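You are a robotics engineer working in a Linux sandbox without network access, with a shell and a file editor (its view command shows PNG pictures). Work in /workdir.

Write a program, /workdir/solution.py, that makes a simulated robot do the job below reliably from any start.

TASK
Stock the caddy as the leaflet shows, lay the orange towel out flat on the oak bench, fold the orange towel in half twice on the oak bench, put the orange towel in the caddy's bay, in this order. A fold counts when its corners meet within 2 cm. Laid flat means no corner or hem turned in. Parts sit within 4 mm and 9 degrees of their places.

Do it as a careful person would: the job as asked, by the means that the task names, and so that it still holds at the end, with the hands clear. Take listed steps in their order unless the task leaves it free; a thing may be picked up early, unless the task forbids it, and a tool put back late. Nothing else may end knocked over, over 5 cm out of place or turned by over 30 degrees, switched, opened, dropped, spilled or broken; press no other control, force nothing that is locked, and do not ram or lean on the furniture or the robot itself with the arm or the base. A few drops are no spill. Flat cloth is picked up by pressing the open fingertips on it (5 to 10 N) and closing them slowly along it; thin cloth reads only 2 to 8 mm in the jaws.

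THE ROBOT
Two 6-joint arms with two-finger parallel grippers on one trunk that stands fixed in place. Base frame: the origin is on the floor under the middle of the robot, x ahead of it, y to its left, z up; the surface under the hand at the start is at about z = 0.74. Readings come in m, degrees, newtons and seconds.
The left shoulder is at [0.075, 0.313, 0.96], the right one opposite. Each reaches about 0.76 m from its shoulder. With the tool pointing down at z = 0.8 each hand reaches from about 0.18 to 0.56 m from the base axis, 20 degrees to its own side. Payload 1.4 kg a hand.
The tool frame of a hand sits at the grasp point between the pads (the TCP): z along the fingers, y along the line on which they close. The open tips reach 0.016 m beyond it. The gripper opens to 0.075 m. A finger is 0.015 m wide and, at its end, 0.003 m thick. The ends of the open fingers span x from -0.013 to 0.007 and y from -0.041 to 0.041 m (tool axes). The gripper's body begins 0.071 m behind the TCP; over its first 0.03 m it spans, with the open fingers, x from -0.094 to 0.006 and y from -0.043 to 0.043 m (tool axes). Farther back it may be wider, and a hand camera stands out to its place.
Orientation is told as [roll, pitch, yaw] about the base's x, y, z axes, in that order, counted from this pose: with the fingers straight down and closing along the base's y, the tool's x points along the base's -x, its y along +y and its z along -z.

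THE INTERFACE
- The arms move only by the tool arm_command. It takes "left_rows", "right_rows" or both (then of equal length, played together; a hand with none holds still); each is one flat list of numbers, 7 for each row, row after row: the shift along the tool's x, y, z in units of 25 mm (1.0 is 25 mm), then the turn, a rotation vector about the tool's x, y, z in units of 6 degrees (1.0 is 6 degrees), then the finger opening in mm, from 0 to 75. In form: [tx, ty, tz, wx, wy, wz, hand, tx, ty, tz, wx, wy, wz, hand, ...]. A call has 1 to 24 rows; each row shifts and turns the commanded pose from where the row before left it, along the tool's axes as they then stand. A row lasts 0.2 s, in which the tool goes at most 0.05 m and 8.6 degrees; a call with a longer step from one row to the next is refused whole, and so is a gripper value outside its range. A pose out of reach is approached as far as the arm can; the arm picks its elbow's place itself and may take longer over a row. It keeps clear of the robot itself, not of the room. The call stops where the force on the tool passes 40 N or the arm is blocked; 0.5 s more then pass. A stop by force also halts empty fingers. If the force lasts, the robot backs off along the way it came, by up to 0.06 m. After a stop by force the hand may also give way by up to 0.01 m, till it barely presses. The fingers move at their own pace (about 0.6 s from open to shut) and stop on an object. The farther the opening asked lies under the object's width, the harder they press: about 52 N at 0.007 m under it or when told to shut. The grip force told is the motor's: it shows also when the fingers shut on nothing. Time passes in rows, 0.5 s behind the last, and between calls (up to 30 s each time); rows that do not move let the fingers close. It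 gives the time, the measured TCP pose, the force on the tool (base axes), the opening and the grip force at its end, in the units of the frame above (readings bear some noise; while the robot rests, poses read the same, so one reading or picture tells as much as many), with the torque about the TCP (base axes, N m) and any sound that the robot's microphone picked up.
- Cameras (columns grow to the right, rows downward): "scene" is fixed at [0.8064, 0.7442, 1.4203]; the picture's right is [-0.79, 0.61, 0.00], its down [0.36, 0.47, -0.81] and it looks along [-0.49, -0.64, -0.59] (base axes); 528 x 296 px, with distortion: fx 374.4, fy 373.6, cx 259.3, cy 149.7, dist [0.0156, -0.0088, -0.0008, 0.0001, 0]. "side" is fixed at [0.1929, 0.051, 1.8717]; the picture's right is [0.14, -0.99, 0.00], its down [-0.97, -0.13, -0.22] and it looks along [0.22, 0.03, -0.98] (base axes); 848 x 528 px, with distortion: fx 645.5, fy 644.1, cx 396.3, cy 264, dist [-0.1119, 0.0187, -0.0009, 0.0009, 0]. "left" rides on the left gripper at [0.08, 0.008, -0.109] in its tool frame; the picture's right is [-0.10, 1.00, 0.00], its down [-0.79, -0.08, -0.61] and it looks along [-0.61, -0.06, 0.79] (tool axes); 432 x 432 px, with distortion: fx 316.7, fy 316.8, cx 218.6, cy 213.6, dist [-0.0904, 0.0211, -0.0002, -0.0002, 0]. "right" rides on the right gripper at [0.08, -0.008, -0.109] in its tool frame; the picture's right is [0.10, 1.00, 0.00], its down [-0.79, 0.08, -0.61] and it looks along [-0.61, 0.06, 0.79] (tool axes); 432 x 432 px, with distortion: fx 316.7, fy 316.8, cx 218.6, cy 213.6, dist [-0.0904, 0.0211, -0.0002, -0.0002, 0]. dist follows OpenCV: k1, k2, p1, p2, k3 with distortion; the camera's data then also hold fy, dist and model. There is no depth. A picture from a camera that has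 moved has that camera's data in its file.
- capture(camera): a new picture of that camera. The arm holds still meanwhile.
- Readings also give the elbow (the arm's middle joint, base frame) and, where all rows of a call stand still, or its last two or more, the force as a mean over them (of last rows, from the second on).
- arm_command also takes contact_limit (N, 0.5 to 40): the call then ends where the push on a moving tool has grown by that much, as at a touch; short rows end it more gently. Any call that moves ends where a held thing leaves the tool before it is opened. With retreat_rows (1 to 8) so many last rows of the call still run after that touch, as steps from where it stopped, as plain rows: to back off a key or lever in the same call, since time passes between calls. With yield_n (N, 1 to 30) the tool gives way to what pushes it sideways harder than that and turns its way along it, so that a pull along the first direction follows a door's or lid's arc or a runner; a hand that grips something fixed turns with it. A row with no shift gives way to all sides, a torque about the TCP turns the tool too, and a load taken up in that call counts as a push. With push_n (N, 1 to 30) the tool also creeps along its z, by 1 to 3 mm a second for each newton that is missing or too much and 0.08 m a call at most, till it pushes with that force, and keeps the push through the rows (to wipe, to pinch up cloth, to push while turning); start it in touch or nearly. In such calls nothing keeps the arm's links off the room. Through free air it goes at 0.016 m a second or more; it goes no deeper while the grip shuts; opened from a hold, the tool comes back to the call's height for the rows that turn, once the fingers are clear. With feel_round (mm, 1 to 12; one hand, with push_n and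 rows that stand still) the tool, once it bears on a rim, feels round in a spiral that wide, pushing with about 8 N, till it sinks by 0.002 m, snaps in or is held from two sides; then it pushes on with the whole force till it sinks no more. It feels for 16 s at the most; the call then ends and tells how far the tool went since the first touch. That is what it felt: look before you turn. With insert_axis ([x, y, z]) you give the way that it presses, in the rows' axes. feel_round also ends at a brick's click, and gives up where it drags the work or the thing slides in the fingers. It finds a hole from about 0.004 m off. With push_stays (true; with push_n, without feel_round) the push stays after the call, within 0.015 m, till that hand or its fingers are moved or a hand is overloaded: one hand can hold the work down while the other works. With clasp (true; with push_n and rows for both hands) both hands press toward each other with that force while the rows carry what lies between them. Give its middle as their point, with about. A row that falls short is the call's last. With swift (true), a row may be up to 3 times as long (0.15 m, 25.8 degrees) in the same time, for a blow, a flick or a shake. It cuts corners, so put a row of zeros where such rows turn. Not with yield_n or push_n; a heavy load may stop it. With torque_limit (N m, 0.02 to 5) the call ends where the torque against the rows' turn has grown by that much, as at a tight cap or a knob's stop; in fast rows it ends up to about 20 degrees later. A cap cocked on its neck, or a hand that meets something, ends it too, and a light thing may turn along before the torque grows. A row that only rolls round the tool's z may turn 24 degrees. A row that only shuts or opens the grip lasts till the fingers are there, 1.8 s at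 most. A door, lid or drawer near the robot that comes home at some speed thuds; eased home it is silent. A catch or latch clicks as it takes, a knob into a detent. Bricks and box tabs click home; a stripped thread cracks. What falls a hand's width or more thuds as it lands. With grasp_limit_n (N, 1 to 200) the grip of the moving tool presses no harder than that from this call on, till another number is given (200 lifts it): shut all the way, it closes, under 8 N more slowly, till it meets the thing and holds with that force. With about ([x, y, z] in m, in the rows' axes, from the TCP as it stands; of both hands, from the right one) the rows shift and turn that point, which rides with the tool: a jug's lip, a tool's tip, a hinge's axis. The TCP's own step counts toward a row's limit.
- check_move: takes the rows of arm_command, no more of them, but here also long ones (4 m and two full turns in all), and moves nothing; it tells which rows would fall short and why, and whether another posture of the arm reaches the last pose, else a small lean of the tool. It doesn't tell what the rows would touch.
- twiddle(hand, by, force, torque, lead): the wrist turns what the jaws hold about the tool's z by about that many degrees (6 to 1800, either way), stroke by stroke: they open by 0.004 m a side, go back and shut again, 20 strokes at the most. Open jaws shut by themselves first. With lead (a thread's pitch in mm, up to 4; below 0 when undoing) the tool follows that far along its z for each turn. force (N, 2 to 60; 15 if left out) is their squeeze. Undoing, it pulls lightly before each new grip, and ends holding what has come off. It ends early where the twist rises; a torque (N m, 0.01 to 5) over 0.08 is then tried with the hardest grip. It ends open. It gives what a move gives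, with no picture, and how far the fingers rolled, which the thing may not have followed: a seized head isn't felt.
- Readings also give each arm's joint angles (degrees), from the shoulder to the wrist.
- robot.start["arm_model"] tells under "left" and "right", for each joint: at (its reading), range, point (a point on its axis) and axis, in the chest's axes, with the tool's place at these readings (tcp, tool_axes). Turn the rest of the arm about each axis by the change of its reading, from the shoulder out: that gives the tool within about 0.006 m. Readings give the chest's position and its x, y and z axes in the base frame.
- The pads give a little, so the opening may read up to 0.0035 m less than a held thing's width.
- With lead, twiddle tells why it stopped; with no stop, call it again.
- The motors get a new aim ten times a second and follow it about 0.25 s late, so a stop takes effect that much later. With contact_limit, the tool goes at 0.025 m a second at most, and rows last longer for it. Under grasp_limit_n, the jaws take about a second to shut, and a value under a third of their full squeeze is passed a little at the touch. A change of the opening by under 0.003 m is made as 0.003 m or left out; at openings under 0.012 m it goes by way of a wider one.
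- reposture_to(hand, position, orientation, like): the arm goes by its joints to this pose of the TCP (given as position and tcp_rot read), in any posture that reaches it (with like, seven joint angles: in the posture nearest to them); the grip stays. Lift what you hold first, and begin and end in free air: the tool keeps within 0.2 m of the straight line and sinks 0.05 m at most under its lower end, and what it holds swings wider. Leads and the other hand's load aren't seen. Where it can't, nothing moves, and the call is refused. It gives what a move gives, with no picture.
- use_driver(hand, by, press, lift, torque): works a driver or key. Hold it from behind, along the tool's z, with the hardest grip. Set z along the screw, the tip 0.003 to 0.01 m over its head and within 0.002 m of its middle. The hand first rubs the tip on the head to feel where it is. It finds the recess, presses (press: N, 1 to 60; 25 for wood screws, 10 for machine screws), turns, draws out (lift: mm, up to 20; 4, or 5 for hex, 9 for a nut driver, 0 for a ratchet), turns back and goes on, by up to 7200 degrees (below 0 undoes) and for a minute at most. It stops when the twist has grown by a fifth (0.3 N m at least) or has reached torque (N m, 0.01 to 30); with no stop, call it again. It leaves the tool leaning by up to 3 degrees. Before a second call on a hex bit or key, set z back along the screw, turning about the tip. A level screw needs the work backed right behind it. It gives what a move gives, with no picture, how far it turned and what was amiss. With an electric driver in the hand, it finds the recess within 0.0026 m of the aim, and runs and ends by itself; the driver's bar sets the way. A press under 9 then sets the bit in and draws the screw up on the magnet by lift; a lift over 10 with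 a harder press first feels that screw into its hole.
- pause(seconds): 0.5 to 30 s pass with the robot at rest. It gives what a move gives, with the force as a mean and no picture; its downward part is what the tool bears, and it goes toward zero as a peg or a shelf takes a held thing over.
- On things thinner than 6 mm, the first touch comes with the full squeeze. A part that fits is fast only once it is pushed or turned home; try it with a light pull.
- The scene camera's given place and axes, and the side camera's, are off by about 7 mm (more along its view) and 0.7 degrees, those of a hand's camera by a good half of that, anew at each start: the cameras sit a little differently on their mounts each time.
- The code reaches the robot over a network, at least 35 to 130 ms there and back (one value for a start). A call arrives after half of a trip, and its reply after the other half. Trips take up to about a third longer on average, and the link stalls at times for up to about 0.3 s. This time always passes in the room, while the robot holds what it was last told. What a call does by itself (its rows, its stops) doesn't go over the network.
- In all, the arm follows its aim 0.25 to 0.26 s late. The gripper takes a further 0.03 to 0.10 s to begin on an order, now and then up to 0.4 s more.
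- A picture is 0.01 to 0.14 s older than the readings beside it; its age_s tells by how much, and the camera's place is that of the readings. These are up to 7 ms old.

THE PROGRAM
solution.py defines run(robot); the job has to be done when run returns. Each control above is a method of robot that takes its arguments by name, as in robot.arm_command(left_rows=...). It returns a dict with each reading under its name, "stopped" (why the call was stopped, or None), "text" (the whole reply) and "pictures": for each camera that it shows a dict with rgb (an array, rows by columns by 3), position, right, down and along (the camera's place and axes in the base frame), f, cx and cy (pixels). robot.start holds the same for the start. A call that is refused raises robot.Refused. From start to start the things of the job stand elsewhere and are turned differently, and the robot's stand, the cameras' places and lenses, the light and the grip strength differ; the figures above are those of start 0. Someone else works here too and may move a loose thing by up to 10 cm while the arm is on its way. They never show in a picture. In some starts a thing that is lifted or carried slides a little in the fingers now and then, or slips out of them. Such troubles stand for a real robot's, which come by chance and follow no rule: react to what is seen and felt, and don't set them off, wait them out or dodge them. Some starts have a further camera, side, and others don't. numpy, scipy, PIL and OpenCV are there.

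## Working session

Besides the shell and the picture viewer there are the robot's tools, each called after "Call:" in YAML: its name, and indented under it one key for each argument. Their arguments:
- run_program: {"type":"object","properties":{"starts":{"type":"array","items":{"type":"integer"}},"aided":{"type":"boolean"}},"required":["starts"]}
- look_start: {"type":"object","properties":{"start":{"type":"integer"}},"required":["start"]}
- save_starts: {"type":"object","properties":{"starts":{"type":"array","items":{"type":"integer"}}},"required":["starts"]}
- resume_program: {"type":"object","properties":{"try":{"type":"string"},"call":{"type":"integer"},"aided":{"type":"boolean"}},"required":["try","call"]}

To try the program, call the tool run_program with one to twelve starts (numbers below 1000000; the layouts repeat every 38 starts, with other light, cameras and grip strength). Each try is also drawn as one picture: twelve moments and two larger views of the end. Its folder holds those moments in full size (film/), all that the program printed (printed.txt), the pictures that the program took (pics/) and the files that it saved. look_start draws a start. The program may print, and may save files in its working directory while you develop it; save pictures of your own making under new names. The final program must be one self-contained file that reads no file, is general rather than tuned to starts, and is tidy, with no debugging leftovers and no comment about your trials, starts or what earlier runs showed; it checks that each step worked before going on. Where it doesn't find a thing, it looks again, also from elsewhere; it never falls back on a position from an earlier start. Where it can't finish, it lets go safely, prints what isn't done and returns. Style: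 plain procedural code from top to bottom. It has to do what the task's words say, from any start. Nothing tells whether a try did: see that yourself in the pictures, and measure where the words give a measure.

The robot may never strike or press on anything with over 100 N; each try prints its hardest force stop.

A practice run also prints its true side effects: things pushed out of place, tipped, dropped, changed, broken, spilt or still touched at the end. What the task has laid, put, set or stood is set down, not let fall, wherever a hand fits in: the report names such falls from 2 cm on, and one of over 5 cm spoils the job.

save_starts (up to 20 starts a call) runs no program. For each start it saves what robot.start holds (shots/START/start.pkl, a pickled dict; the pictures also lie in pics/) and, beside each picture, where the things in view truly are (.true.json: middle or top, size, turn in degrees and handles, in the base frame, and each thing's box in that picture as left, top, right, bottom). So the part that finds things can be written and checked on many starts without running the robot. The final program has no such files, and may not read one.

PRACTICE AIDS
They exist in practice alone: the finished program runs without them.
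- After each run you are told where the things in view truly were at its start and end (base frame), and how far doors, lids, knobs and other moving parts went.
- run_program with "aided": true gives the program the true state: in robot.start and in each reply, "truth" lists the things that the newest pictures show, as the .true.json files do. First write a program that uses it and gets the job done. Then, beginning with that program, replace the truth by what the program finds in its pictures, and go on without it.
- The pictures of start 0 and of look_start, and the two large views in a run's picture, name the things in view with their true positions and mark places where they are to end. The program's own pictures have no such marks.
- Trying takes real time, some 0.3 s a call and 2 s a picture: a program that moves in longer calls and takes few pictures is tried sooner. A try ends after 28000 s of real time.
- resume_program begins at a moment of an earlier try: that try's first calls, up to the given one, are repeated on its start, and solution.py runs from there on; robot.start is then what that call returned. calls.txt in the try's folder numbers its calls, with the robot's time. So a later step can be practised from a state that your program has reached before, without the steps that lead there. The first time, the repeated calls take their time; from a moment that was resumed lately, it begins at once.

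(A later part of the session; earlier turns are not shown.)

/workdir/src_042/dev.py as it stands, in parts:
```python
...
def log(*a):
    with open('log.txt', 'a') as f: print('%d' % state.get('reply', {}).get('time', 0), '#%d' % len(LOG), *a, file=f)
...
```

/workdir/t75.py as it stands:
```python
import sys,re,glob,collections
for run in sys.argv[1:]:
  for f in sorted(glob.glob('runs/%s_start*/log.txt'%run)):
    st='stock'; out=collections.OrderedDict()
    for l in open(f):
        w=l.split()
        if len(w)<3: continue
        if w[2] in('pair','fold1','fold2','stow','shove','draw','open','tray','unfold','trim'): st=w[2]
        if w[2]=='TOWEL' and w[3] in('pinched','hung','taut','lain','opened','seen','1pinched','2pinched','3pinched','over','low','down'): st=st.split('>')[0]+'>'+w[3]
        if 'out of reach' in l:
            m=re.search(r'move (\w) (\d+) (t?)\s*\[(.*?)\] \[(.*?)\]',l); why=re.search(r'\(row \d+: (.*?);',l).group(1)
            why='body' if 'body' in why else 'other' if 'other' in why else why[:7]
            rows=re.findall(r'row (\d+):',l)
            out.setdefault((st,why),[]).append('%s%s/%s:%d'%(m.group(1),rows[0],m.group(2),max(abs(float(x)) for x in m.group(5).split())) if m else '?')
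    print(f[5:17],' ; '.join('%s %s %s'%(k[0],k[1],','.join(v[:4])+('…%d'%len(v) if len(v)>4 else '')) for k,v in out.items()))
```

Call:
run_program:
  starts: [229,230,232,234,237,239,242,247,249,256,263,265]
  aided: true

```text
start 229: the program ran to its end; ended at 444 s after 296 calls; force stops 0; side effects: none; picture: runs/042_start229/film.png
truly, at the start (base frame, m): grey cleaning caddy middle [0.46, -0.345, 0.754], turned -93.0 degrees; blue screen spray middle [0.426, 0.383, 0.808], turned -83.0 degrees; red air blower middle [0.351, 0.372, 0.808], turned -83.0 degrees; white swab tube middle [0.37, 0.302, 0.787], turned -83.0 degrees; yellow key brush middle [0.633, 0.315, 0.794], turned 119.0 degrees; green gel tub middle [0.257, 0.36, 0.772], turned -83.0 degrees; purple lube bottle middle [0.243, 0.286, 0.786], turned -83.0 degrees; pink keycap puller middle [0.305, 0.294, 0.798], turned -83.0 degrees; orange towel middle [0.35, 0.088, 0.758], its own corners [[0.304, 0.114, 0.743], [0.292, -0.018, 0.748], [0.483, 0.074, 0.743], [0.372, 0.226, 0.744]], 38% lying open; oak bench top [0.557, 0.03, 0.74], turned -90.0 degrees; caddy's bay top [0.401, -0.342, 0.746], turned -93.0 degrees; beige supplies tray middle [0.336, 0.336, 0.746], turned -83.0 degrees; caddy leaflet middle [0.679, 0.039, 0.873], turned -85.0 degrees
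truly, at the end (base frame, m): grey cleaning caddy middle [0.46, -0.345, 0.754], turned -93.0 degrees; blue screen spray middle [0.426, 0.383, 0.808], turned -83.0 degrees; red air blower middle [0.667, -0.342, 0.769], turned 91.0 degrees; white swab tube middle [0.59, -0.388, 0.789], turned 61.0 degrees; yellow key brush middle [0.588, -0.443, 0.8], turned 35.0 degrees; green gel tub middle [0.257, 0.36, 0.772], turned -83.0 degrees; purple lube bottle middle [0.243, 0.286, 0.786], turned -83.0 degrees; pink keycap puller middle [0.305, 0.294, 0.798], turned -83.0 degrees; orange towel middle [0.35, 0.088, 0.758], its own corners [[0.304, 0.114, 0.743], [0.292, -0.018, 0.748], [0.483, 0.074, 0.743], [0.372, 0.226, 0.744]], 38% lying open; oak bench top [0.557, 0.03, 0.74], turned -90.0 degrees; caddy's bay top [0.401, -0.342, 0.746], turned -93.0 degrees; beige supplies tray middle [0.336, 0.336, 0.746], turned -83.0 degrees; light tiles lead middle [0.392, -0.637, 1.012]; light tiles plug middle [0.45, -0.623, 1.0], turned -180.0 degrees
not done: stock the red supply, stock the blue supply, stock the pink supply, stock the purple supply, stock the green supply, lay the towel flat, fold the towel twice, put the towel in the bay

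start 230: the program ran to its end; ended at 2509 s after 1584 calls; force stops 5, the hardest at 42 N; side effects: none; picture: runs/042_start230/film.png
truly, at the start (base frame, m): grey cleaning caddy middle [0.507, -0.415, 0.754], turned -79.0 degrees; blue screen spray middle [0.488, 0.375, 0.808], turned -86.0 degrees; red air blower middle [0.413, 0.368, 0.808], turned -86.0 degrees; white swab tube middle [0.428, 0.297, 0.787], turned -86.0 degrees; yellow key brush middle [0.512, 0.277, 0.798], turned 142.0 degrees; green gel tub middle [0.318, 0.361, 0.772], turned -86.0 degrees; purple lube bottle middle [0.301, 0.287, 0.786], turned -86.0 degrees; pink keycap puller middle [0.363, 0.292, 0.798], turned -86.0 degrees; orange towel middle [0.391, 0.036, 0.758], its own corners [[0.355, 0.076, 0.743], [0.303, -0.049, 0.748], [0.511, -0.017, 0.743], [0.448, 0.17, 0.744]], 39% lying open; oak bench top [0.607, -0.02, 0.74], turned -90.0 degrees; caddy's bay top [0.45, -0.426, 0.746], turned -79.0 degrees; beige supplies tray middle [0.396, 0.332, 0.746], turned -86.0 degrees
truly, at the end (base frame, m): grey cleaning caddy middle [0.506, -0.416, 0.754], turned -79.0 degrees; blue screen spray middle [0.621, -0.305, 0.81], turned 131.0 degrees; red air blower middle [0.631, -0.368, 0.81], turned 123.0 degrees; white swab tube middle [0.643, -0.428, 0.789], turned 123.0 degrees; yellow key brush middle [0.653, -0.482, 0.8], turned 10.0 degrees; green gel tub middle [0.57, -0.339, 0.774], turned 153.0 degrees; purple lube bottle middle [0.582, -0.411, 0.788], turned -112.0 degrees; pink keycap puller middle [0.595, -0.469, 0.8], turned 172.0 degrees; orange towel middle [0.319, -0.06, 0.751], its own corners [[0.249, -0.13, 0.748], [0.238, -0.127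, 0.75], [0.232, -0.111, 0.758], [0.239, -0.122, 0.745]], 27% lying open; oak bench top [0.607, -0.02, 0.74], turned -90.0 degrees; caddy's bay top [0.448, -0.426, 0.746], turned -79.0 degrees; beige supplies tray middle [0.396, 0.332, 0.746], turned -86.0 degrees; light tiles lead middle [0.442, -0.687, 1.012]; light tiles plug middle [0.5, -0.673, 1.0], turned -180.0 degrees

start 232: the program ran to its end; ended at 2377 s after 1532 calls; force stops 2, the hardest at 40 N; side effects: none; picture: runs/042_start232/film.png
truly, at the start (base frame, m): grey cleaning caddy middle [0.535, -0.339, 0.754], turned -27.0 degrees; blue screen spray middle [0.577, 0.373, 0.808], turned -88.0 degrees; red air blower middle [0.502, 0.369, 0.808], turned -88.0 degrees; white swab tube middle [0.515, 0.297, 0.787], turned -88.0 degrees; yellow key brush middle [0.763, 0.344, 0.794], turned -41.0 degrees; green gel tub middle [0.407, 0.365, 0.772], turned -88.0 degrees; purple lube bottle middle [0.387, 0.292, 0.786], turned -88.0 degrees; pink keycap puller middle [0.45, 0.295, 0.798], turned -88.0 degrees; orange towel middle [0.505, 0.096, 0.757], its own corners [[0.467, 0.139, 0.743], [0.412, 0.014, 0.747], [0.612, 0.052, 0.743], [0.584, 0.235, 0.745]], 42% lying open; oak bench top [0.707, 0.03, 0.74], turned -90.0 degrees; caddy's bay top [0.508, -0.391, 0.746], turned -27.0 degrees; beige supplies tray middle [0.483, 0.334, 0.746], turned -88.0 degrees
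truly, at the end (base frame, m): grey cleaning caddy middle [0.535, -0.339, 0.754], turned -27.0 degrees; blue screen spray middle [0.517, -0.181, 0.81], turned 140.0 degrees; red air blower middle [0.573, -0.208, 0.81], turned -153.0 degrees; white swab tube middle [0.629, -0.237, 0.789], turned 155.0 degrees; yellow key brush middle [0.677, -0.263, 0.8], turned -151.0 degrees; green gel tub middle [0.512, -0.241, 0.774], turned 76.0 degrees; purple lube bottle middle [0.579, -0.276, 0.788], turned -130.0 degrees; pink keycap puller middle [0.631, -0.301, 0.8], turned -179.0 degrees; orange towel middle [0.512, -0.418, 0.759], its own corners [[0.541, -0.517, 0.761], [0.529, -0.515, 0.772], [0.54, -0.505, 0.749], [0.549, -0.515, 0.757]], 26% lying open; oak bench top [0.707, 0.03, 0.74], turned -90.0 degrees; caddy's bay top [0.508, -0.391, 0.746], turned -27.0 degrees; beige supplies tray middle [0.484, 0.38, 0.746], turned -88.0 degrees; light tiles lead middle [0.542, -0.637, 1.012]; light tiles plug middle [0.6, -0.623, 1.0], turned -180.0 degrees
stopped: TypeError("can't multiply sequence by non-int of type 'numpy.bool'")
not done: put the towel in the bay

start 234: the program ran to its end; ended at 2188 s after 1411 calls; force stops 0; side effects: none; picture: runs/042_start234/film.png
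truly, at the start (base frame, m): grey cleaning caddy middle [0.451, -0.374, 0.754], turned 66.0 degrees; blue screen spray middle [0.461, 0.409, 0.808], turned -93.0 degrees; red air blower middle [0.386, 0.411, 0.808], turned -93.0 degrees; white swab tube middle [0.392, 0.339, 0.787], turned -93.0 degrees; yellow key brush middle [0.494, 0.276, 0.794], turned 173.0 degrees; green gel tub middle [0.291, 0.416, 0.772], turned -93.0 degrees; purple lube bottle middle [0.264, 0.346, 0.786], turned -93.0 degrees; pink keycap puller middle [0.327, 0.342, 0.798], turned -93.0 degrees; orange towel middle [0.414, 0.112, 0.758], its own corners [[0.378, 0.151, 0.743], [0.303, 0.051, 0.75], [0.549, 0.05, 0.743], [0.5, 0.24, 0.744]], 38% lying open; oak bench top [0.557, 0.03, 0.74], turned -90.0 degrees; caddy's bay top [0.505, -0.398, 0.746], turned 66.0 degrees; beige supplies tray middle [0.364, 0.378, 0.746], turned -93.0 degrees; caddy leaflet middle [0.66, 0.036, 0.873], turned -93.0 degrees
truly, at the end (base frame, m): grey cleaning caddy middle [0.451, -0.374, 0.754], turned 66.0 degrees; blue screen spray middle [0.295, -0.404, 0.81], turned 87.0 degrees; red air blower middle [0.322, -0.345, 0.81], turned -173.0 degrees; white swab tube middle [0.344, -0.289, 0.789], turned 106.0 degrees; yellow key brush middle [0.369, -0.238, 0.8], turned 32.0 degrees; green gel tub middle [0.357, -0.404, 0.774], turned 123.0 degrees; purple lube bottle middle [0.386, -0.336, 0.788], turned 91.0 degrees; pink keycap puller middle [0.408, -0.281, 0.8], turned 165.0 degrees; orange towel middle [0.403, 0.148, 0.744], its own corners [[0.285, 0.3, 0.743], [0.225, 0.018, 0.744], [0.526, -0.032, 0.743], [0.575, 0.28, 0.743]], 94% lying open; oak bench top [0.557, 0.03, 0.74], turned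 -90.0 degrees; caddy's bay top [0.505, -0.398, 0.746], turned 66.0 degrees; beige supplies tray middle [0.368, 0.379, 0.746], turned -93.0 degrees; light tiles lead middle [0.392, -0.637, 1.012]; light tiles plug middle [0.45, -0.623, 1.0], turned -180.0 degrees
not done: lay the towel flat, fold the towel twice, put the towel in the bay

start 237: the program ran to its end; ended at 2527 s after 1647 calls; force stops 2, the hardest at 45 N; side effects: none; picture: runs/042_start237/film.png
truly, at the start (base frame, m): grey cleaning caddy middle [0.554, -0.425, 0.754], turned -1.0 degrees; blue screen spray middle [0.599, 0.278, 0.808], turned -89.0 degrees; red air blower middle [0.524, 0.275, 0.808], turned -89.0 degrees; white swab tube middle [0.535, 0.203, 0.787], turned -89.0 degrees; yellow key brush middle [0.699, 0.154, 0.794], turned 41.0 degrees; green gel tub middle [0.429, 0.272, 0.772], turned -89.0 degrees; purple lube bottle middle [0.407, 0.2, 0.786], turned -89.0 degrees; pink keycap puller middle [0.47, 0.201, 0.798], turned -89.0 degrees; orange towel middle [0.514, -0.069, 0.757], its own corners [[0.481, -0.027, 0.743], [0.419, -0.149, 0.748], [0.634, -0.136, 0.743], [0.588, 0.075, 0.744]], 41% lying open; oak bench top [0.707, -0.12, 0.74], turned -90.0 degrees; caddy's bay top [0.553, -0.483, 0.746], turned -1.0 degrees; beige supplies tray middle [0.505, 0.24, 0.746], turned -89.0 degrees
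truly, at the end (base frame, m): grey cleaning caddy middle [0.554, -0.425, 0.754], turned -1.0 degrees; blue screen spray middle [0.469, -0.29, 0.81], turned -178.0 degrees; red air blower middle [0.527, -0.281, 0.812], turned -152.0 degrees; white swab tube middle [0.593, -0.292, 0.789], turned -170.0 degrees; yellow key brush middle [0.649, -0.294, 0.8], turned -55.0 degrees; green gel tub middle [0.491, -0.349, 0.774], turned 100.0 degrees; purple lube bottle middle [0.565, -0.348, 0.788], turned 84.0 degrees; pink keycap puller middle [0.624, -0.349, 0.8], turned -142.0 degrees; orange towel middle [0.394, 0.042, 0.746], its own corners [[0.336, 0.196, 0.753], [0.328, 0.209, 0.743], [0.301, -0.105, 0.745], [0.316, -0.102, 0.767]], 53% lying open; oak bench top [0.707, -0.12, 0.74], turned -90.0 degrees; caddy's bay top [0.553, -0.483, 0.746], turned -1.0 degrees; beige supplies tray middle [0.503, 0.332, 0.746], turned -89.0 degrees

start 239: the program ran to its end; ended at 2506 s after 1562 calls; force stops 2, the hardest at 40 N; side effects: none; picture: runs/042_start239/film.png
truly, at the start (base frame, m): grey cleaning caddy middle [0.321, -0.293, 0.754], turned -4.0 degrees; blue screen spray middle [0.419, 0.29, 0.808], turned -82.0 degrees; red air blower middle [0.345, 0.278, 0.808], turned -82.0 degrees; white swab tube middle [0.364, 0.208, 0.787], turned -82.0 degrees; yellow key brush middle [0.519, 0.219, 0.794], turned -75.0 degrees; green gel tub middle [0.251, 0.265, 0.772], turned -82.0 degrees; purple lube bottle middle [0.237, 0.191, 0.786], turned -82.0 degrees; pink keycap puller middle [0.3, 0.199, 0.798], turned -82.0 degrees; orange towel middle [0.414, 0.012, 0.758], its own corners [[0.378, 0.051, 0.743], [0.303, -0.049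, 0.75], [0.549, -0.05, 0.743], [0.5, 0.14, 0.744]], 38% lying open; oak bench top [0.557, -0.07, 0.74], turned -90.0 degrees; caddy's bay top [0.317, -0.351, 0.746], turned -4.0 degrees; beige supplies tray middle [0.329, 0.242, 0.746], turned -82.0 degrees; caddy leaflet middle [0.734, -0.18, 0.873], turned -73.0 degrees
truly, at the end (base frame, m): grey cleaning caddy middle [0.321, -0.301, 0.754], turned -2.0 degrees; blue screen spray middle [0.238, -0.165, 0.81], turned -77.0 degrees; red air blower middle [0.301, -0.166, 0.81], turned 50.0 degrees; white swab tube middle [0.362, -0.171, 0.789], turned 165.0 degrees; yellow key brush middle [0.419, -0.172, 0.8], turned -157.0 degrees; green gel tub middle [0.261, -0.222, 0.774], turned 49.0 degrees; purple lube bottle middle [0.335, -0.224, 0.788], turned -120.0 degrees; pink keycap puller middle [0.393, -0.227, 0.8], turned 114.0 degrees; orange towel middle [0.286, -0.01, 0.752], its own corners [[0.203, -0.069, 0.743], [0.213, -0.083, 0.748], [0.21, -0.081, 0.753], [0.211, -0.073, 0.76]], 27% lying open; oak bench top [0.557, -0.07, 0.74], turned -90.0 degrees; caddy's bay top [0.318, -0.359, 0.746], turned -2.0 degrees; beige supplies tray middle [0.332, 0.359, 0.746], turned -81.0 degrees; light tiles lead middle [0.392, -0.737, 1.012]; light tiles plug middle [0.45, -0.723, 1.0], turned -180.0 degrees

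start 242: the program ran to its end; ended at 2643 s after 1638 calls; force stops 1, the hardest at 40 N; side effects: none; picture: runs/042_start242/film.png
truly, at the start (base frame, m): grey cleaning caddy middle [0.444, -0.334, 0.754], turned -20.0 degrees; blue screen spray middle [0.51, 0.384, 0.808], turned -94.0 degrees; red air blower middle [0.435, 0.388, 0.808], turned -94.0 degrees; white swab tube middle [0.44, 0.315, 0.787], turned -94.0 degrees; yellow key brush middle [0.632, 0.297, 0.794], turned 87.0 degrees; green gel tub middle [0.341, 0.394, 0.772], turned -94.0 degrees; purple lube bottle middle [0.313, 0.324, 0.786], turned -94.0 degrees; pink keycap puller middle [0.375, 0.32, 0.798], turned -94.0 degrees; orange towel middle [0.405, 0.091, 0.758], its own corners [[0.374, 0.134, 0.743], [0.31, 0.012, 0.748], [0.522, 0.036, 0.743], [0.462, 0.229, 0.743]], 39% lying open; oak bench top [0.607, 0.03, 0.74], turned -90.0 degrees; caddy's bay top [0.424, -0.389, 0.746], turned -20.0 degrees; beige supplies tray middle [0.413, 0.355, 0.746], turned -94.0 degrees
truly, at the end (base frame, m): grey cleaning caddy middle [0.444, -0.334, 0.754], turned -20.0 degrees; blue screen spray middle [0.407, -0.18, 0.81], turned 133.0 degrees; red air blower middle [0.465, -0.201, 0.81], turned 153.0 degrees; white swab tube middle [0.525, -0.223, 0.789], turned 145.0 degrees; yellow key brush middle [0.576, -0.241, 0.8], turned -19.0 degrees; green gel tub middle [0.409, -0.24, 0.774], turned 50.0 degrees; purple lube bottle middle [0.481, -0.266, 0.788], turned -178.0 degrees; pink keycap puller middle [0.534, -0.285, 0.8], turned -148.0 degrees; orange towel middle [0.411, 0.067, 0.745], its own corners [[0.255, 0.223, 0.743], [0.276, -0.057, 0.743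], [0.547, -0.103, 0.743], [0.57, 0.215, 0.748]], 90% lying open; oak bench top [0.607, 0.03, 0.74], turned -90.0 degrees; caddy's bay top [0.424, -0.389, 0.746], turned -20.0 degrees; beige supplies tray middle [0.413, 0.355, 0.746], turned -94.0 degrees; light tiles lead middle [0.442, -0.637, 1.012]; light tiles plug middle [0.5, -0.623, 1.0], turned -180.0 degrees

start 247: the program ran to its end; ended at 2526 s after 1628 calls; force stops 5, the hardest at 50 N; side effects: none; picture: runs/042_start247/film.png
truly, at the start (base frame, m): grey cleaning caddy middle [0.46, -0.437, 0.754], turned 75.0 degrees; blue screen spray middle [0.502, 0.319, 0.808], turned -94.0 degrees; red air blower middle [0.427, 0.322, 0.808], turned -94.0 degrees; white swab tube middle [0.432, 0.25, 0.787], turned -94.0 degrees; yellow key brush middle [0.497, 0.247, 0.798], turned -94.0 degrees; green gel tub middle [0.333, 0.33, 0.772], turned -94.0 degrees; purple lube bottle middle [0.304, 0.259, 0.786], turned -94.0 degrees; pink keycap puller middle [0.367, 0.255, 0.798], turned -94.0 degrees; orange towel middle [0.379, 0.061, 0.758], its own corners [[0.346, 0.096, 0.743], [0.278, 0.0, 0.748], [0.483, -0.015, 0.743], [0.442, 0.181, 0.743]], 38% lying open; oak bench top [0.607, -0.02, 0.74], turned -90.0 degrees; caddy's bay top [0.517, -0.452, 0.746], turned 75.0 degrees; beige supplies tray middle [0.405, 0.29, 0.746], turned -94.0 degrees
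truly, at the end (base frame, m): grey cleaning caddy middle [0.46, -0.437, 0.754], turned 75.0 degrees; blue screen spray middle [0.311, -0.487, 0.81], turned 98.0 degrees; red air blower middle [0.328, -0.427, 0.81], turned -160.0 degrees; white swab tube middle [0.341, -0.367, 0.789], turned 133.0 degrees; yellow key brush middle [0.358, -0.315, 0.8], turned -128.0 degrees; green gel tub middle [0.371, -0.479, 0.774], turned 131.0 degrees; purple lube bottle middle [0.39, -0.408, 0.788], turned 159.0 degrees; pink keycap puller middle [0.406, -0.353, 0.8], turned 169.0 degrees; orange towel middle [0.348, -0.065, 0.753], its own corners [[0.27, -0.116, 0.743], [0.264, -0.125, 0.748], [0.266, -0.126, 0.754], [0.258, -0.109, 0.759]], 27% lying open; oak bench top [0.607, -0.02, 0.74], turned -90.0 degrees; caddy's bay top [0.517, -0.452, 0.746], turned 75.0 degrees; beige supplies tray middle [0.406, 0.347, 0.746], turned -94.0 degrees; light tiles lead middle [0.442, -0.687, 1.012]; light tiles plug middle [0.5, -0.673, 1.0], turned -180.0 degrees

start 249: the program ran to its end; ended at 2440 s after 1503 calls; force stops 8, the hardest at 40 N; side effects: none; picture: runs/042_start249/film.png
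truly, at the start (base frame, m): grey cleaning caddy middle [0.419, -0.318, 0.754], turned -82.0 degrees; blue screen spray middle [0.496, 0.326, 0.808], turned -86.0 degrees; red air blower middle [0.421, 0.319, 0.808], turned -86.0 degrees; white swab tube middle [0.436, 0.248, 0.787], turned -86.0 degrees; yellow key brush middle [0.61, 0.301, 0.794], turned -139.0 degrees; green gel tub middle [0.326, 0.313, 0.772], turned -86.0 degrees; purple lube bottle middle [0.308, 0.24, 0.786], turned -86.0 degrees; pink keycap puller middle [0.371, 0.244, 0.798], turned -86.0 degrees; orange towel middle [0.413, 0.029, 0.758], its own corners [[0.384, 0.075, 0.743], [0.314, -0.044, 0.748], [0.527, -0.031, 0.743], [0.485, 0.165, 0.744]], 40% lying open; oak bench top [0.607, -0.02, 0.74], turned -90.0 degrees; caddy's bay top [0.361, -0.326, 0.746], turned -82.0 degrees; beige supplies tray middle [0.403, 0.284, 0.746], turned -86.0 degrees; caddy leaflet middle [0.743, -0.074, 0.873], turned -81.0 degrees
truly, at the end (base frame, m): grey cleaning caddy middle [0.419, -0.318, 0.754], turned -82.0 degrees; blue screen spray middle [0.538, -0.211, 0.81], turned -133.0 degrees; red air blower middle [0.547, -0.273, 0.81], turned 87.0 degrees; white swab tube middle [0.556, -0.335, 0.789], turned -105.0 degrees; yellow key brush middle [0.564, -0.391, 0.8], turned 101.0 degrees; green gel tub middle [0.486, -0.244, 0.774], turned 121.0 degrees; purple lube bottle middle [0.497, -0.317, 0.788], turned 111.0 degrees; pink keycap puller middle [0.505, -0.374, 0.8], turned 178.0 degrees; orange towel middle [0.343, -0.342, 0.759], its own corners [[0.283, -0.413, 0.779], [0.272, -0.41, 0.764], [0.284, -0.421, 0.752], [0.285, -0.42, 0.771]], 27% lying open; oak bench top [0.607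, -0.02, 0.74], turned -90.0 degrees; caddy's bay top [0.361, -0.326, 0.746], turned -82.0 degrees; beige supplies tray middle [0.404, 0.34, 0.746], turned -85.0 degrees; light tiles lead middle [0.442, -0.687, 1.012]; light tiles plug middle [0.5, -0.673, 1.0], turned -180.0 degrees
stopped: TypeError("can't multiply sequence by non-int of type 'numpy.bool'")
not done: put the towel in the bay

start 256: the program ran to its end; ended at 2525 s after 1530 calls; force stops 1, the hardest at 40 N; side effects: none; picture: runs/042_start256/film.png
truly, at the start (base frame, m): grey cleaning caddy middle [0.369, -0.373, 0.754], turned -167.0 degrees; blue screen spray middle [0.452, 0.372, 0.808], turned -94.0 degrees; red air blower middle [0.378, 0.376, 0.808], turned -94.0 degrees; white swab tube middle [0.382, 0.304, 0.787], turned -94.0 degrees; yellow key brush middle [0.491, 0.222, 0.794], turned 174.0 degrees; green gel tub middle [0.283, 0.383, 0.772], turned -94.0 degrees; purple lube bottle middle [0.254, 0.313, 0.786], turned -94.0 degrees; pink keycap puller middle [0.317, 0.308, 0.798], turned -94.0 degrees; orange towel middle [0.414, 0.062, 0.758], its own corners [[0.378, 0.101, 0.743], [0.303, 0.001, 0.75], [0.549, 0.0, 0.743], [0.5, 0.19, 0.744]], 38% lying open; oak bench top [0.557, -0.02, 0.74], turned -90.0 degrees; caddy's bay top [0.356, -0.316, 0.746], turned -167.0 degrees; beige supplies tray middle [0.355, 0.344, 0.746], turned -94.0 degrees
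truly, at the end (base frame, m): grey cleaning caddy middle [0.369, -0.373, 0.754], turned -167.0 degrees; blue screen spray middle [0.487, -0.482, 0.81], turned 126.0 degrees; red air blower middle [0.424, -0.497, 0.81], turned 136.0 degrees; white swab tube middle [0.365, -0.51, 0.789], turned 154.0 degrees; yellow key brush middle [0.312, -0.522, 0.8], turned 8.0 degrees; green gel tub middle [0.45, -0.433, 0.774], turned -163.0 degrees; purple lube bottle middle [0.377, -0.449, 0.788], turned 144.0 degrees; pink keycap puller middle [0.322, -0.463, 0.8], turned -142.0 degrees; orange towel middle [0.475, 0.123, 0.763], its own corners [[0.445, 0.065, 0.744], [0.54, 0.031, 0.743], [0.432, 0.02, 0.743], [0.444, 0.085, 0.743]], 23% lying open; oak bench top [0.557, -0.02, 0.74], turned -90.0 degrees; caddy's bay top [0.356, -0.316, 0.746], turned -167.0 degrees; beige supplies tray middle [0.355, 0.344, 0.746], turned -94.0 degrees; light tiles lead middle [0.392, -0.687, 1.012]; light tiles plug middle [0.45, -0.673, 1.0], turned -180.0 degrees

start 263: the program ran to its end; ended at 2581 s after 1535 calls; force stops 0; side effects: none; picture: runs/042_start263/film.png
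truly, at the start (base frame, m): grey cleaning caddy middle [0.455, -0.198, 0.754], turned -4.0 degrees; blue screen spray middle [0.522, 0.362, 0.808], turned -89.0 degrees; red air blower middle [0.448, 0.359, 0.808], turned -89.0 degrees; white swab tube middle [0.458, 0.287, 0.787], turned -89.0 degrees; yellow key brush middle [0.632, 0.306, 0.794], turned -163.0 degrees; green gel tub middle [0.353, 0.358, 0.772], turned -89.0 degrees; purple lube bottle middle [0.33, 0.286, 0.786], turned -89.0 degrees; pink keycap puller middle [0.393, 0.287, 0.798], turned -89.0 degrees; orange towel middle [0.483, 0.093, 0.758], its own corners [[0.45, 0.14, 0.743], [0.387, 0.013, 0.748], [0.599, 0.037, 0.743], [0.561, 0.221, 0.745]], 40% lying open; oak bench top [0.658, 0.03, 0.74], turned -90.0 degrees; caddy's bay top [0.45, -0.256, 0.746], turned -4.0 degrees; beige supplies tray middle [0.428, 0.325, 0.746], turned -89.0 degrees
truly, at the end (base frame, m): grey cleaning caddy middle [0.455, -0.198, 0.754], turned -4.0 degrees; blue screen spray middle [0.378, -0.059, 0.81], turned 147.0 degrees; red air blower middle [0.44, -0.063, 0.81], turned -139.0 degrees; white swab tube middle [0.503, -0.069, 0.789], turned 168.0 degrees; yellow key brush middle [0.557, -0.072, 0.8], turned 88.0 degrees; green gel tub middle [0.398, -0.118, 0.774], turned 65.0 degrees; purple lube bottle middle [0.471, -0.122, 0.788], turned -120.0 degrees; pink keycap puller middle [0.53, -0.127, 0.8], turned -169.0 degrees; orange towel middle [0.441, 0.189, 0.743], its own corners [[0.302, 0.361, 0.748], [0.612, 0.322, 0.743], [0.581, 0.013, 0.743], [0.275, 0.053, 0.755]], 100% lying open; oak bench top [0.658, 0.03, 0.74], turned -90.0 degrees; caddy's bay top [0.45, -0.256, 0.746],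 turned -4.0 degrees; beige supplies tray middle [0.428, 0.497, 0.746], turned -93.0 degrees; light tiles lead middle [0.492, -0.637, 1.012]; light tiles plug middle [0.55, -0.623, 1.0], turned -180.0 degrees

start 265: the program ran to its end; ended at 2580 s after 1579 calls; force stops 0; side effects: none; picture: runs/042_start265/film.png
truly, at the start (base frame, m): grey cleaning caddy middle [0.543, -0.425, 0.754], turned 17.0 degrees; blue screen spray middle [0.581, 0.316, 0.808], turned -91.0 degrees; red air blower middle [0.506, 0.316, 0.808], turned -91.0 degrees; white swab tube middle [0.514, 0.244, 0.787], turned -91.0 degrees; yellow key brush middle [0.668, 0.168, 0.794], turned 67.0 degrees; green gel tub middle [0.411, 0.318, 0.772], turned -91.0 degrees; purple lube bottle middle [0.386, 0.246, 0.786], turned -91.0 degrees; pink keycap puller middle [0.449, 0.245, 0.798], turned -91.0 degrees; orange towel middle [0.517, 0.009, 0.757], its own corners [[0.485, 0.053, 0.743], [0.427, -0.076, 0.743], [0.635, -0.047, 0.743], [0.576, 0.146, 0.743]], 40% lying open; oak bench top [0.707, -0.07, 0.74], turned -90.0 degrees; caddy's bay top [0.56, -0.481, 0.746], turned 17.0 degrees; beige supplies tray middle [0.485, 0.282, 0.746], turned -91.0 degrees
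truly, at the end (base frame, m): grey cleaning caddy middle [0.543, -0.425, 0.754], turned 17.0 degrees; blue screen spray middle [0.422, -0.323, 0.81], turned 178.0 degrees; red air blower middle [0.482, -0.304, 0.81], turned -159.0 degrees; white swab tube middle [0.542, -0.288, 0.789], turned -161.0 degrees; yellow key brush middle [0.594, -0.272, 0.8], turned -27.0 degrees; green gel tub middle [0.461, -0.37, 0.774], turned 102.0 degrees; purple lube bottle middle [0.531, -0.35, 0.788], turned 94.0 degrees; pink keycap puller middle [0.587, -0.334, 0.8], turned -132.0 degrees; orange towel middle [0.41, 0.075, 0.749], its own corners [[0.325, 0.188, 0.743], [0.289, 0.218, 0.741], [0.316, -0.075, 0.762], [0.54, 0.031, 0.75]], 60% lying open; oak bench top [0.707, -0.07, 0.74], turned -90.0 degrees; caddy's bay top [0.56, -0.481, 0.746], turned 17.0 degrees; beige supplies tray middle [0.487, 0.339, 0.746], turned -92.0 degrees; light tiles lead middle [0.542, -0.737, 1.012]
```

```bash
cd /workdir; python t56.py 042; python t75.py 042 | cut -c1-250
```

```text
229 1 
230 2 @641 0.39 0.85 0.99 @852 F1(8,26) s[13,27] |no| 0.52 OS th 0.84 1.0 @1166 F1(7,16) s[6,18] F2(16) p[17.9] x S(15) p[9.5] x S(14) p[10.6] END(17) p[9.1] FORCED |no| 0.26 DO 0.37 0.37 0.63 0.91 0.9 0.95 x 0.93 0.94 1.0 @2250 F1(8,17) s[8,21] F2(19) p[18.1] x S(24) p[18.9] x
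232 4 @681 0.42 0.84 1.0 @907 F1(6,21) s[18,21] |no| 0.52 OS 0.83 0.93 1.0 x 1.0 0.98 1.0 1.0 @1620 F1(5,24) s[11,29] |no| 0.51 OS x 0.97 1.0 @1945 PD F1(297,313) F1(5,18) s[6,22] F2(13) p[19.6] x S(15) p[16.3] x S(15) p[16.7] END(20) p[8.6]
234 6 @556 0.38 0.81 0.88 x 0.88 x 0.88 0.84 0.96 x 0.93 0.88 0.81 x 0.79 0.89 x 0.9 0.92 x 0.88 0.86 PD 0.91 0.89 0.9 0.98 @2159 |no|
237 9 @624 0.41 0.98 0.98 @843 F1(6,16) s[11,21] F2(12) p[15.5] x S(17) p[14.5] x S(16) p[14.5] END(13) p[26.6] FORCED |no| 0.26 DO 0.48 0.99 @1335 F1(11,15) s[12,15] F2(38) p[99.0] |no| 0.27 DO 0.39 0.52 0.99 @1746 F1(5,17) s[10,26] |no| 0.51 OS x 0.71 0.97 1.0 @2149 F1(9,21) s[9,23] |no| 0.52 OS x th th 0.98 @2442
239 11 @634 0.38 0.82 x 0.82 0.97 1.0 @1032 F1(1,12) s[14,14] F2(10) p[12.0] Sh(10) p[14.1] PD END(32) FORCED |no| 0.26 DO 0.51 OS 0.62 0.95 1.0 @1654 F1(13,14) s[14,21] F2(15) p[19.5] Sh(15) p[18.1] x S(29) p[17.5] END(35) |no| 0.27 DO 0.37 0.81 0.97 x 0.97 @2348 F1(15,18) s[17,20]
242 14 @588 0.39 0.85 0.94 x 0.94 x 0.94 0.97 x 0.93 0.82 0.86 0.98 x 0.94 0.97 @1558 F1(11,21) s[16,21] F2(13) p[14.7] x S(11) p[11.8] PD END(235) |no| 0.29 DO 0.29 DO 0.31 DO 0.38 0.75 0.94 1.0 @2369 F1(18,20) s[23,21] |no| 0.5 OS x x
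247 19 @550 0.38 0.75 0.97 x 0.98 @848 F1(10,30) |no| 0.51 OS 0.98 x 0.98 @1114 F1(7,18) s[14,18] F2(18) p[20.2] |no| 0.28 DO 0.44 0.52 0.52 0.78 x 0.78 x 0.76 PD 0.77 x 0.77 PD 0.61 0.96 x 0.95 0.97 @2268 F1(15,15) s[18,15] F2(14) p[15.2] x S(16) p[18.6] x
249 21 @615 0.4 0.93 0.97 1.0 @924 F1(10,21) |no| 0.51 OS 0.98 @1133 F1(8,16) s[11,17] F2(13) p[18.3] x S(16) p[18.1] x S(18) p[20.0] END(24) p[25.8] FORCED |no| 0.26 DO 0.38 0.71 0.99 x 0.97 0.92 0.95 1.0 @2112 F1(11,18) s[14,22] F2(18) p[15.9] x S(18) p[15.1] x S(18) p[15.0] END(16) p[19.2]
256 28 @628 0.38 0.89 x 0.9 0.99 @919 F1(8,14) s[16,18] F2(17) p[20.0] END(37) FORCED |no| 0.28 DO 0.48 OS 0.97 1.0 @1429 F1(1,17) s[10,16] F2(17) p[22.5] |no| 0.27 DO 0.51 OS 0.99 @1768 F1(10,19) s[12,23] |no| 0.53 OS 0.9 0.99 @2081 F1(5,14) s[10,16] F2(14) p[18.5] END(32) p[99.0] |no| 0.28 DO 0.29 DO 0.24 DO
263 35 @596 0.4 0.91 0.94 x 0.94 0.9 0.99 1.0 1.0 @1276 PD F1(56,78) |no| 0.52 OS 0.41 0.88 0.86 x 0.87 x 0.87 0.94 x 0.93 1.0 @2084 F1(21,41) |no| 0.47 OS PD 0.24 DO 0.36 0.51
265 37 @621 0.4 0.97 @776 F1(8,14) s[11,15] F2(59) p[99.0] |no| 0.26 DO 0.36 0.48 0.92 1.0 @1307 F1(1,13) s[5,14] F2(29) p[32.8] |no| 0.27 DO 0.51 OS x 0.99 @1687 F1(8,20) s[12,23] |no| 0.51 OS x th 0.98 0.88 0.9 0.95 1.0 @2316 F1(19,30) |no| 0.5 OS x
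042_start229 
042_start230 
042_start232 pair other r22/26:47,r1/11:47,r23/26:41
042_start234 pair other r24/28:48,r2/10:43,l3/7:34,r3/7:45…6 ; pair>pinched joint 4 l4/29:7,r4/29:6,l5/30:13,r5/30:13…8
042_start237 
042_start239 stock body r4/6:26,?,?,? ; pair other r8/39:103,r1/19:121,l3/7:33,r3/7:42 ; stow body r13/20:46,r1/9:35,r1/9:35,? ; stow>3pinched body r10/11:31 ; fold1>down body l8/9:3,r8/9:27,l3/9:28,r3/9:29
042_start242 pair other r20/28:150,r1/23:168,l1/10:0,r1/10:1…11 ; pair joint 4 l4/7:52,r4/7:31 ; stow body r13/20:44,r1/9:32,r1/9:31,? ; stow>3pinched joint 4 l4/5:5,r4/5:3 ; draw joint 4 r20/72:293
042_start247 pair joint 6 l5/46:6,l4/46:8,l3/46:9,l4/46:6…7 ; pair other r19/46:24,l1/9:0,r1/9:0,l1/11:58…23 ; pair joint 4 r21/46:59 ; pair>pinched joint 6 l1/111:330,r1/111:329,l1/80:328,r1/80:328 ; pair>pinched other l1/89:331,r1/89:329,l2/129:330
042_start249 
042_start256 fold1>down body l5/8:7,r5/8:6,l8/9:5,r8/9:2…6 ; stow body r1/10:27,r1/10:27,?
042_start263 pair other r4/35:121,r1/20:138,l1/10:0,r1/10:0…9
042_start265 
```

```bash
cd /workdir; cat > t84.py <<'E'
import sys,re,glob,json,numpy as np
for f in sorted(glob.glob('runs/%s_start*/log.txt'%sys.argv[1])):
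    on=False
    for l in open(f):
        w=l.split()
        if len(w)<3: continue
        if w[2]=='stow': on=True; print('\n'+f[14:17],w[0],re.sub(r'\s+',' ',' '.join(w[3:]))[:110],end='')
        elif w[2]=='TOWEL' and w[3] in('seen','end'):
            if on:
                c=np.array(json.loads(re.search(r'\[\[.*?\]\]',l).group(0)))[:,:2]; print(' =>%d'%np.linalg.norm(c[:,None]-c[None],axis=2).max(),end='')
            on=False
        elif on:
            if w[2]=='pressed': print('\n    P',re.sub(r'\s+',' ',' '.join(w[4:]))[:60],end='')
            elif w[2]=='closed': print(' C',re.sub(r'\s+',' ',' '.join(w[4:]))[:84].replace('scoop','s'),end='')
            elif w[2]=='PINCH': print(' FAIL',w[4],end='')
            elif w[2]=='TOWEL':
                c=np.array(json.loads(re.search(r'\[\[.*?\]\]',l).group(0)))[:,:2]; print(' %s:%d'%(w[3],np.linalg.norm(c[:,None]-c[None],axis=2).max()),end='')
            elif w[2]=='move' and w[5]=='t' and 'stopped' in l: print(' [%s]'%l.split('): ')[1][:22],end='')
E
python t84.py 042 | cut -c1-260
```

```text
230 1313 11.8 [ 0.337 -0.09 0.746 -2.794 12. 10.065] [ 0.19 -0.98 0. ] [ 0.452 -0.448 0.77 10.88 12. 0. ] [12.0, 12.0, 
    P [ 5.1 0.6 -0.1 -0.4 0.3 -0.6] [0.0, 0.6, 14.6] stops so far: [the force on the tool ] C [11. 9.5 -2.4 -3. 0.3 16.6] [-2.7, -5.6, 19.9] 0.0135 s 32 stops so far: 2, the  FAIL [0.0125] =>15
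230 1372 11.8 [ 0.341 -0.1 0.746 0.072 12. 10.065] [ 0.19 -0.98 0. ] [ 0.453 -0.448 0.77 10.88 12. 0. ] [12.0, 12.0, 12
    P [ 2.6 0.1 0.2 0.3 0.3 -0.4] [-1.0, 0.1, 14.5] stops so far:  [the force on the tool ] C [ 9.5 11.8 -2.2 -0.6 1. 15.4] [-1.9, -5.6, 18.5] 0.0149 s 32 stops so far: 3, th FAIL [0.0129] =>14
230 1424 11.8 [ 0.349 -0.116 0.746 3.113 12. 10.065] [ 0.19 -0.98 0. ] [ 0.452 -0.448 0.77 10.88 12. 0. ] [12.0, 12.0, 
    P [ 3.1 -1.1 0.5 0.2 1.7 0.1] [0.4, 2.7, 15.3] stops so far: 3 [the force on the tool ] C [ 5.9 0.1 -2.2 -1.7 2.4 13. ] [-3.1, -6.5, 19.2] 0.0158 s 32 stops so far: 4, th 3pinched:17 3up:26 3down:31 =>17
230 2408 11.7 [ 0.303 -0.092 0.746 -2.31 12. 10.065] [ 0.19 -0.98 0. ] [ 0.456 -0.447 0.77 10.88 12. 0. ] [12.0, 12.0, 
    P [ 2.7 -0.4 -0.1 -0.2 0.1 -0.4] [-2.1, -0.5, 14.5] stops so f [the force on the tool ] C [ 8. 7.7 -0.2 -2.8 -0.2 16.8] [-3.9, -5.7, 21.3] 0.0145 s 32 stops so far: 5, th FAIL [0.0125] =>24
230 2462 11.7 [ 0.309 -0.099 0.746 -6.65 12. 10.065] [ 0.19 -0.98 0. ] [ 0.455 -0.447 0.77 10.88 12. 0. ] [12.0, 12.0, 
    P [ 1.5 -1.4 -0.8 0. 0. -1.6] [1.5, 0.0, 13.3] stops so far: 5 [the force on the tool ] C [10.7 18.4 -1.2 0.8 1.5 12.5] [-1.7, -5.7, 19.5] 0.0135 s 32 stops so far: 6, th FAIL [0.0122]
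232 2194 11.3 [ 0.413 -0.039 0.746 -0.37 12. 10.065] [ 0.89 -0.45 0. ] [ 0.528 -0.398 0.77 63.195 12. 0. ] [12.0, 12.0,
    P [-4.3 -2.9 -4.3 0.5 -0.2 -1.7] [1.0, 0.0, 12.2] C [-0. 22.2 -3. -0.4 -0.2 17.9] [1.6, -4.5, 16.5] 0.0104 s 32 FAIL [0.0098] =>15
232 2248 11.4 [ 0.422 -0.046 0.746 11.527 12. 10.065] [ 0.89 -0.45 0. ] [ 0.528 -0.398 0.77 63.195 12. 0. ] [12.0, 12.0
    P [-4.2 -4.1 -4. 0.3 -0.8 -1.5] [-1.8, 0.5, 12.3] [the force on the tool ] C [-5.3 13.4 -4. -1.4 -1. 15. ] [0.0, -2.1, 16.5] 0.0132 s 32 stops so far: 1, the FAIL [0.0106] =>15
232 2305 11.5 [ 0.425 -0.049 0.746 19.641 12. 10.065] [ 0.89 -0.45 0. ] [ 0.528 -0.398 0.77 63.195 12. 0. ] [12.0, 12.0
    P [-0.8 -2.3 -4.4 0.5 -0.4 -1.4] [1.1, 0.8, 13.1] stops so far [the force on the tool ] C [ 0.5 8.6 -3.5 -0.4 0.4 14.6] [0.6, -1.9, 15.2] 0.0134 s 32 stops so far: 2, the 3pinched:26 3up:41 3down:48 =>20
237 989 9.4 [ 0.391 -0.088 0.746 -2.079 24. 10.065] [-0.01 -1. 0. ] [ 0.554 -0.505 0.77 -0.777 24. 0. ] [24.0, 24.0, 2
    P [-2.4 -2.1 -1.8 0.2 -1. -0.7] [0.6, 1.2, 11.6] C [ 1.2 23.8 -2.8 -1.2 -1.4 19. ] [-0.9, -5.4, 17.1] 0.0149 s 32 FAIL [0.0125] =>17
237 1044 9.4 [ 0.391 -0.091 0.746 -9.678 24. 10.065] [-0.01 -1. 0. ] [ 0.553 -0.505 0.77 -0.777 24. 0. ] [24.0, 24.0, 2
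    P [-4.2 -0.9 -1.4 1.1 0.1 0.1] [1.4, 1.3, 13.8] [the force on the tool ] C [ 1.2 -0.2 -2.8 -1.5 0.2 16.5] [0.4, -3.9, 18.7] 0.0132 s 32 stops so far: 1, th FAIL [0.0122] =>16
237 1103 9.3 [ 0.379 -0.116 0.746 -15.954 24. 10.065] [-0.01 -1. 0. ] [ 0.553 -0.505 0.77 -0.777 24. 0. ] [24.0, 24.0, 
    P [-3.6 0.4 -2.1 0.5 -1.4 -1.1] [-1.1, 0.3, 14.1] stops so far [the force on the tool ] C [-0.6 8.2 -5.3 -2.1 -2.3 15.2] [-1.0, -6.2, 21.1] 0.0145 s 32 stops so far: 2, t 3pinched:28 3up:42 3down:42 =>13
239 1244 11.0 [ 0.314 -0.015 0.746 -4.421 12. 10.065] [-1. 0.07 0. ] [ 0.298 -0.353 0.77 -94.15 12. 0. ] [12.0, 12.0, 1
    P [ 1.4 -1.4 -1.6 0.6 0.2 -0.8] [-0.9, 1.3, 13.4] [the held thing left th] C [ 0.8 -3. -2.3 -0.5 -0.6 12.8] [0.7, 0.0, 11.2] 0.027 s 32 right hand out of rea 3pinched:24 3up:130 =>32
239 1874 11.1 [ 0.333 0.002 0.746 0. 12. 10.065] [ 1. -0.07 0. ] [ 0.338 -0.355 0.77 85.85 12. 0. ] [12.0, 12.0, 12.0, 
    P [-0.2 -2. -2. 0.7 0. -0.7] [-0.9, 0.6, 13.3] [the force on the tool ] C [ 1.2 7. -2.5 -1.6 -1.9 15.6] [-0.6, -4.6, 18.8] 0.0138 s 32 stops so far: 1, th FAIL [0.0105] =>29
239 1931 11.1 [ 0.336 -0.01 0.746 3.615 12. 10.065] [ 1. -0.07 0. ] [ 0.338 -0.355 0.77 85.85 12. 0. ] [12.0, 12.0, 12.
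    P [ 0.1 -3.3 -2.3 0.4 -0. -1.5] [-0.7, 0.2, 11.8] stops so far [the force on the tool ] C [-1.3 8.1 -4.4 -1.9 -1.5 15. ] [-1.1, -3.5, 18.3] 0.013 s 32 stops so far: 2, th 3pinched:46 3up:41 3down:27 =>35
242 1720 9.7 [ 0.322 -0.056 0.746 -5.917 12. 10.065] [ 0.94 -0.34 0. ] [ 0.442 -0.397 0.77 70.17 12. 0. ] [12.0, 12.0, 
    P [-0.4 -2.3 -0.4 0.5 -0.5 -0.7] [0.0, 0.5, 12.9] C [-0.1 21.5 -2.2 -0.9 -1.8 18.7] [-2.0, -7.3, 19.4] 0.0158 s 32 FAIL [0.0119] =>11
242 1776 11.1 [ 0.319 -0.049 0.746 -6.951 12. 10.065] [ 0.94 -0.34 0. ] [ 0.442 -0.397 0.77 70.17 12. 0. ] [12.0, 12.0,
    P [-0.5 -1.2 -0.2 0.4 -0. -0.5] [0.9, 2.6, 12.4] [the force on the tool ] C [-1.1 1.5 -1.2 0.4 0.3 8.8] [0.8, 0.9, 10.1] 0.0274 s 32 right hand out of reach 3pinched:17 3up:83 =>235
247 2418 11.5 [ 0.348 -0.084 0.746 -0.819 18. 10.065] [-0.26 -0.97 0. ] [ 0.513 -0.471 0.77 -14.927 18. 0. ] [18.0, 18.
    P [ 1.5 -0.4 -0.5 0.8 0.4 -1. ] [0.6, 2.2, 13.5] stops so far: [the force on the tool ] C [-0.6 16.7 0.7 -1.3 -1.2 15.6] [-3.3, -6.5, 23.0] 0.0109 s 32 stops so far: 9, t FAIL [0.0102] =>16
247 2476 11.6 [ 0.348 -0.089 0.746 -6.67 18. 10.065] [-0.26 -0.97 0. ] [ 0.513 -0.471 0.77 -14.927 18. 0. ] [18.0, 18.0
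    P [-0.7 -2.7 -0.3 0.3 -0. -1. ] [0.9, 1.1, 12.2] stops so far: [the force on the tool ] C [ 1. 5.5 -1.8 -3.1 -1.7 15.2] [-2.9, -5.6, 21.2] 0.013 s 32 stops so far: 10, th FAIL [0.0118]
249 1301 11.8 [ 0.321 -0.086 0.746 -1.708 12. 10.065] [ 0.14 -0.99 0. ] [ 0.363 -0.348 0.77 8.268 12. 0. ] [12.0, 12.0,
    P [ 1.4 -1.1 0. -0.4 -0.4 -1.1] [-0.1, 0.4, 14.2] [the force on the tool ] C [ 1.1 11.4 1.2 -4. -2.7 16.5] [-0.1, -5.6, 20.5] 0.0126 s 32 stops so far: 1, th FAIL [0.0093] =>16
249 1357 11.8 [ 0.322 -0.097 0.746 -0.236 12. 10.065] [ 0.14 -0.99 0. ] [ 0.363 -0.348 0.77 8.268 12. 0. ] [12.0, 12.0,
    P [ 1.8 0.1 0.5 0.7 0.5 -0.4] [0.6, 0.9, 16.4] stops so far: 1 [the force on the tool ] [the force on the tool ] C [ 3. 5. -0.8 -1.9 -0.5 13.7] [-3.2, -5.2, 20.5] 0.0132 s 32 stops so far: 3, the FAIL [0.0126] =>18
249 1414 11.8 [ 0.324 -0.114 0.746 0.036 12. 10.065] [ 0.14 -0.99 0. ] [ 0.362 -0.348 0.77 8.268 12. 0. ] [12.0, 12.0, 
    P [-2.6 -1.2 0.1 0.2 -0.3 -1.1] [0.1, 0.7, 14.6] stops so far: [the force on the tool ] [the force on the tool ] C [-0.2 11.1 -0.8 -1.5 -0.9 13.5] [-2.0, -6.4, 20.2] 0.015 s 32 stops so far: 5, t 3pinched:56 3up:69 3down:64 =>24
249 2273 11.8 [ 0.337 -0.064 0.746 -4.307 12. 10.065] [ 0.14 -0.99 0. ] [ 0.36 -0.348 0.77 8.268 12. 0. ] [12.0, 12.0, 
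    P [ 2.1 -1.9 0. -0.2 -0.3 -1.1] [-3.2, 0.0, 13.2] stops so far [the force on the tool ] C [ 4.8 14. 1.2 -1.1 -1.5 12.2] [-0.6, -6.2, 22.0] 0.0144 s 32 stops so far: 6, th FAIL [0.0126] =>18
249 2329 11.8 [ 0.339 -0.069 0.746 -1.75 12. 10.065] [ 0.14 -0.99 0. ] [ 0.36 -0.348 0.77 8.268 12. 0. ] [12.0, 12.0, 1
    P [-1.3 -2.2 0.1 -0. -0.3 -0.7] [2.1, 1.9, 13.5] stops so far: [the force on the tool ] C [ 0. 12.3 -0.4 -1.2 -0.1 14.8] [-1.8, -5.1, 19.0] 0.0147 s 32 stops so far: 7, t FAIL [0.0126] =>18
249 2382 11.8 [ 0.336 -0.085 0.746 -5.441 12. 10.065] [ 0.14 -0.99 0. ] [ 0.359 -0.348 0.77 8.268 12. 0. ] [12.0, 12.0,
    P [-1.1 -1. 0.2 -0.4 -0.6 -0.8] [0.2, 0.4, 12.7] stops so far: [the force on the tool ] C [-0.3 4.5 -1.9 -2.8 -2.1 15.4] [-0.9, -6.2, 21.0] 0.0147 s 32 stops so far: 8, t 3pinched:14 3up:28 3down:30 =>16
256 1090 11.1 [ 0.3 -0.076 0.746 -0.586 6. 10.065] [-0.97 -0.23 0. ] [ 0.337 -0.323 0.77 -76.577 6. 0. ] [6.0, 6.0, 6.0
    P [ 1.6 -2.2 -2.4 0.4 -0. -0.7] [-1.0, 2.0, 14.3] [the force on the tool ] C [ 0.9 5.8 -3.3 0.4 -0.1 9.6] [-0.1, 0.5, 12.6] 0.0302 s 32 right hand out of rea 3pinched:28 3up:109 3down:33 =>37
256 2239 11.2 [ 0.341 -0.084 0.746 0.08 12. 10.065] [-0.97 -0.23 0. ] [ 0.337 -0.324 0.77 -76.577 12. 0. ] [12.0, 12.0,
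    P [ 1.2 -0.7 -2.9 0.1 -0.4 -1.1] [-1.0, 0.6, 13.5] stops so fa C [ 1.2 22.8 -3.6 -2. -2.3 18.3] [-1.8, -6.2, 19.7] 0.0155 s 32 stops so far: 1, t 3pinched:33 3up:77 3down:62 =>32
```

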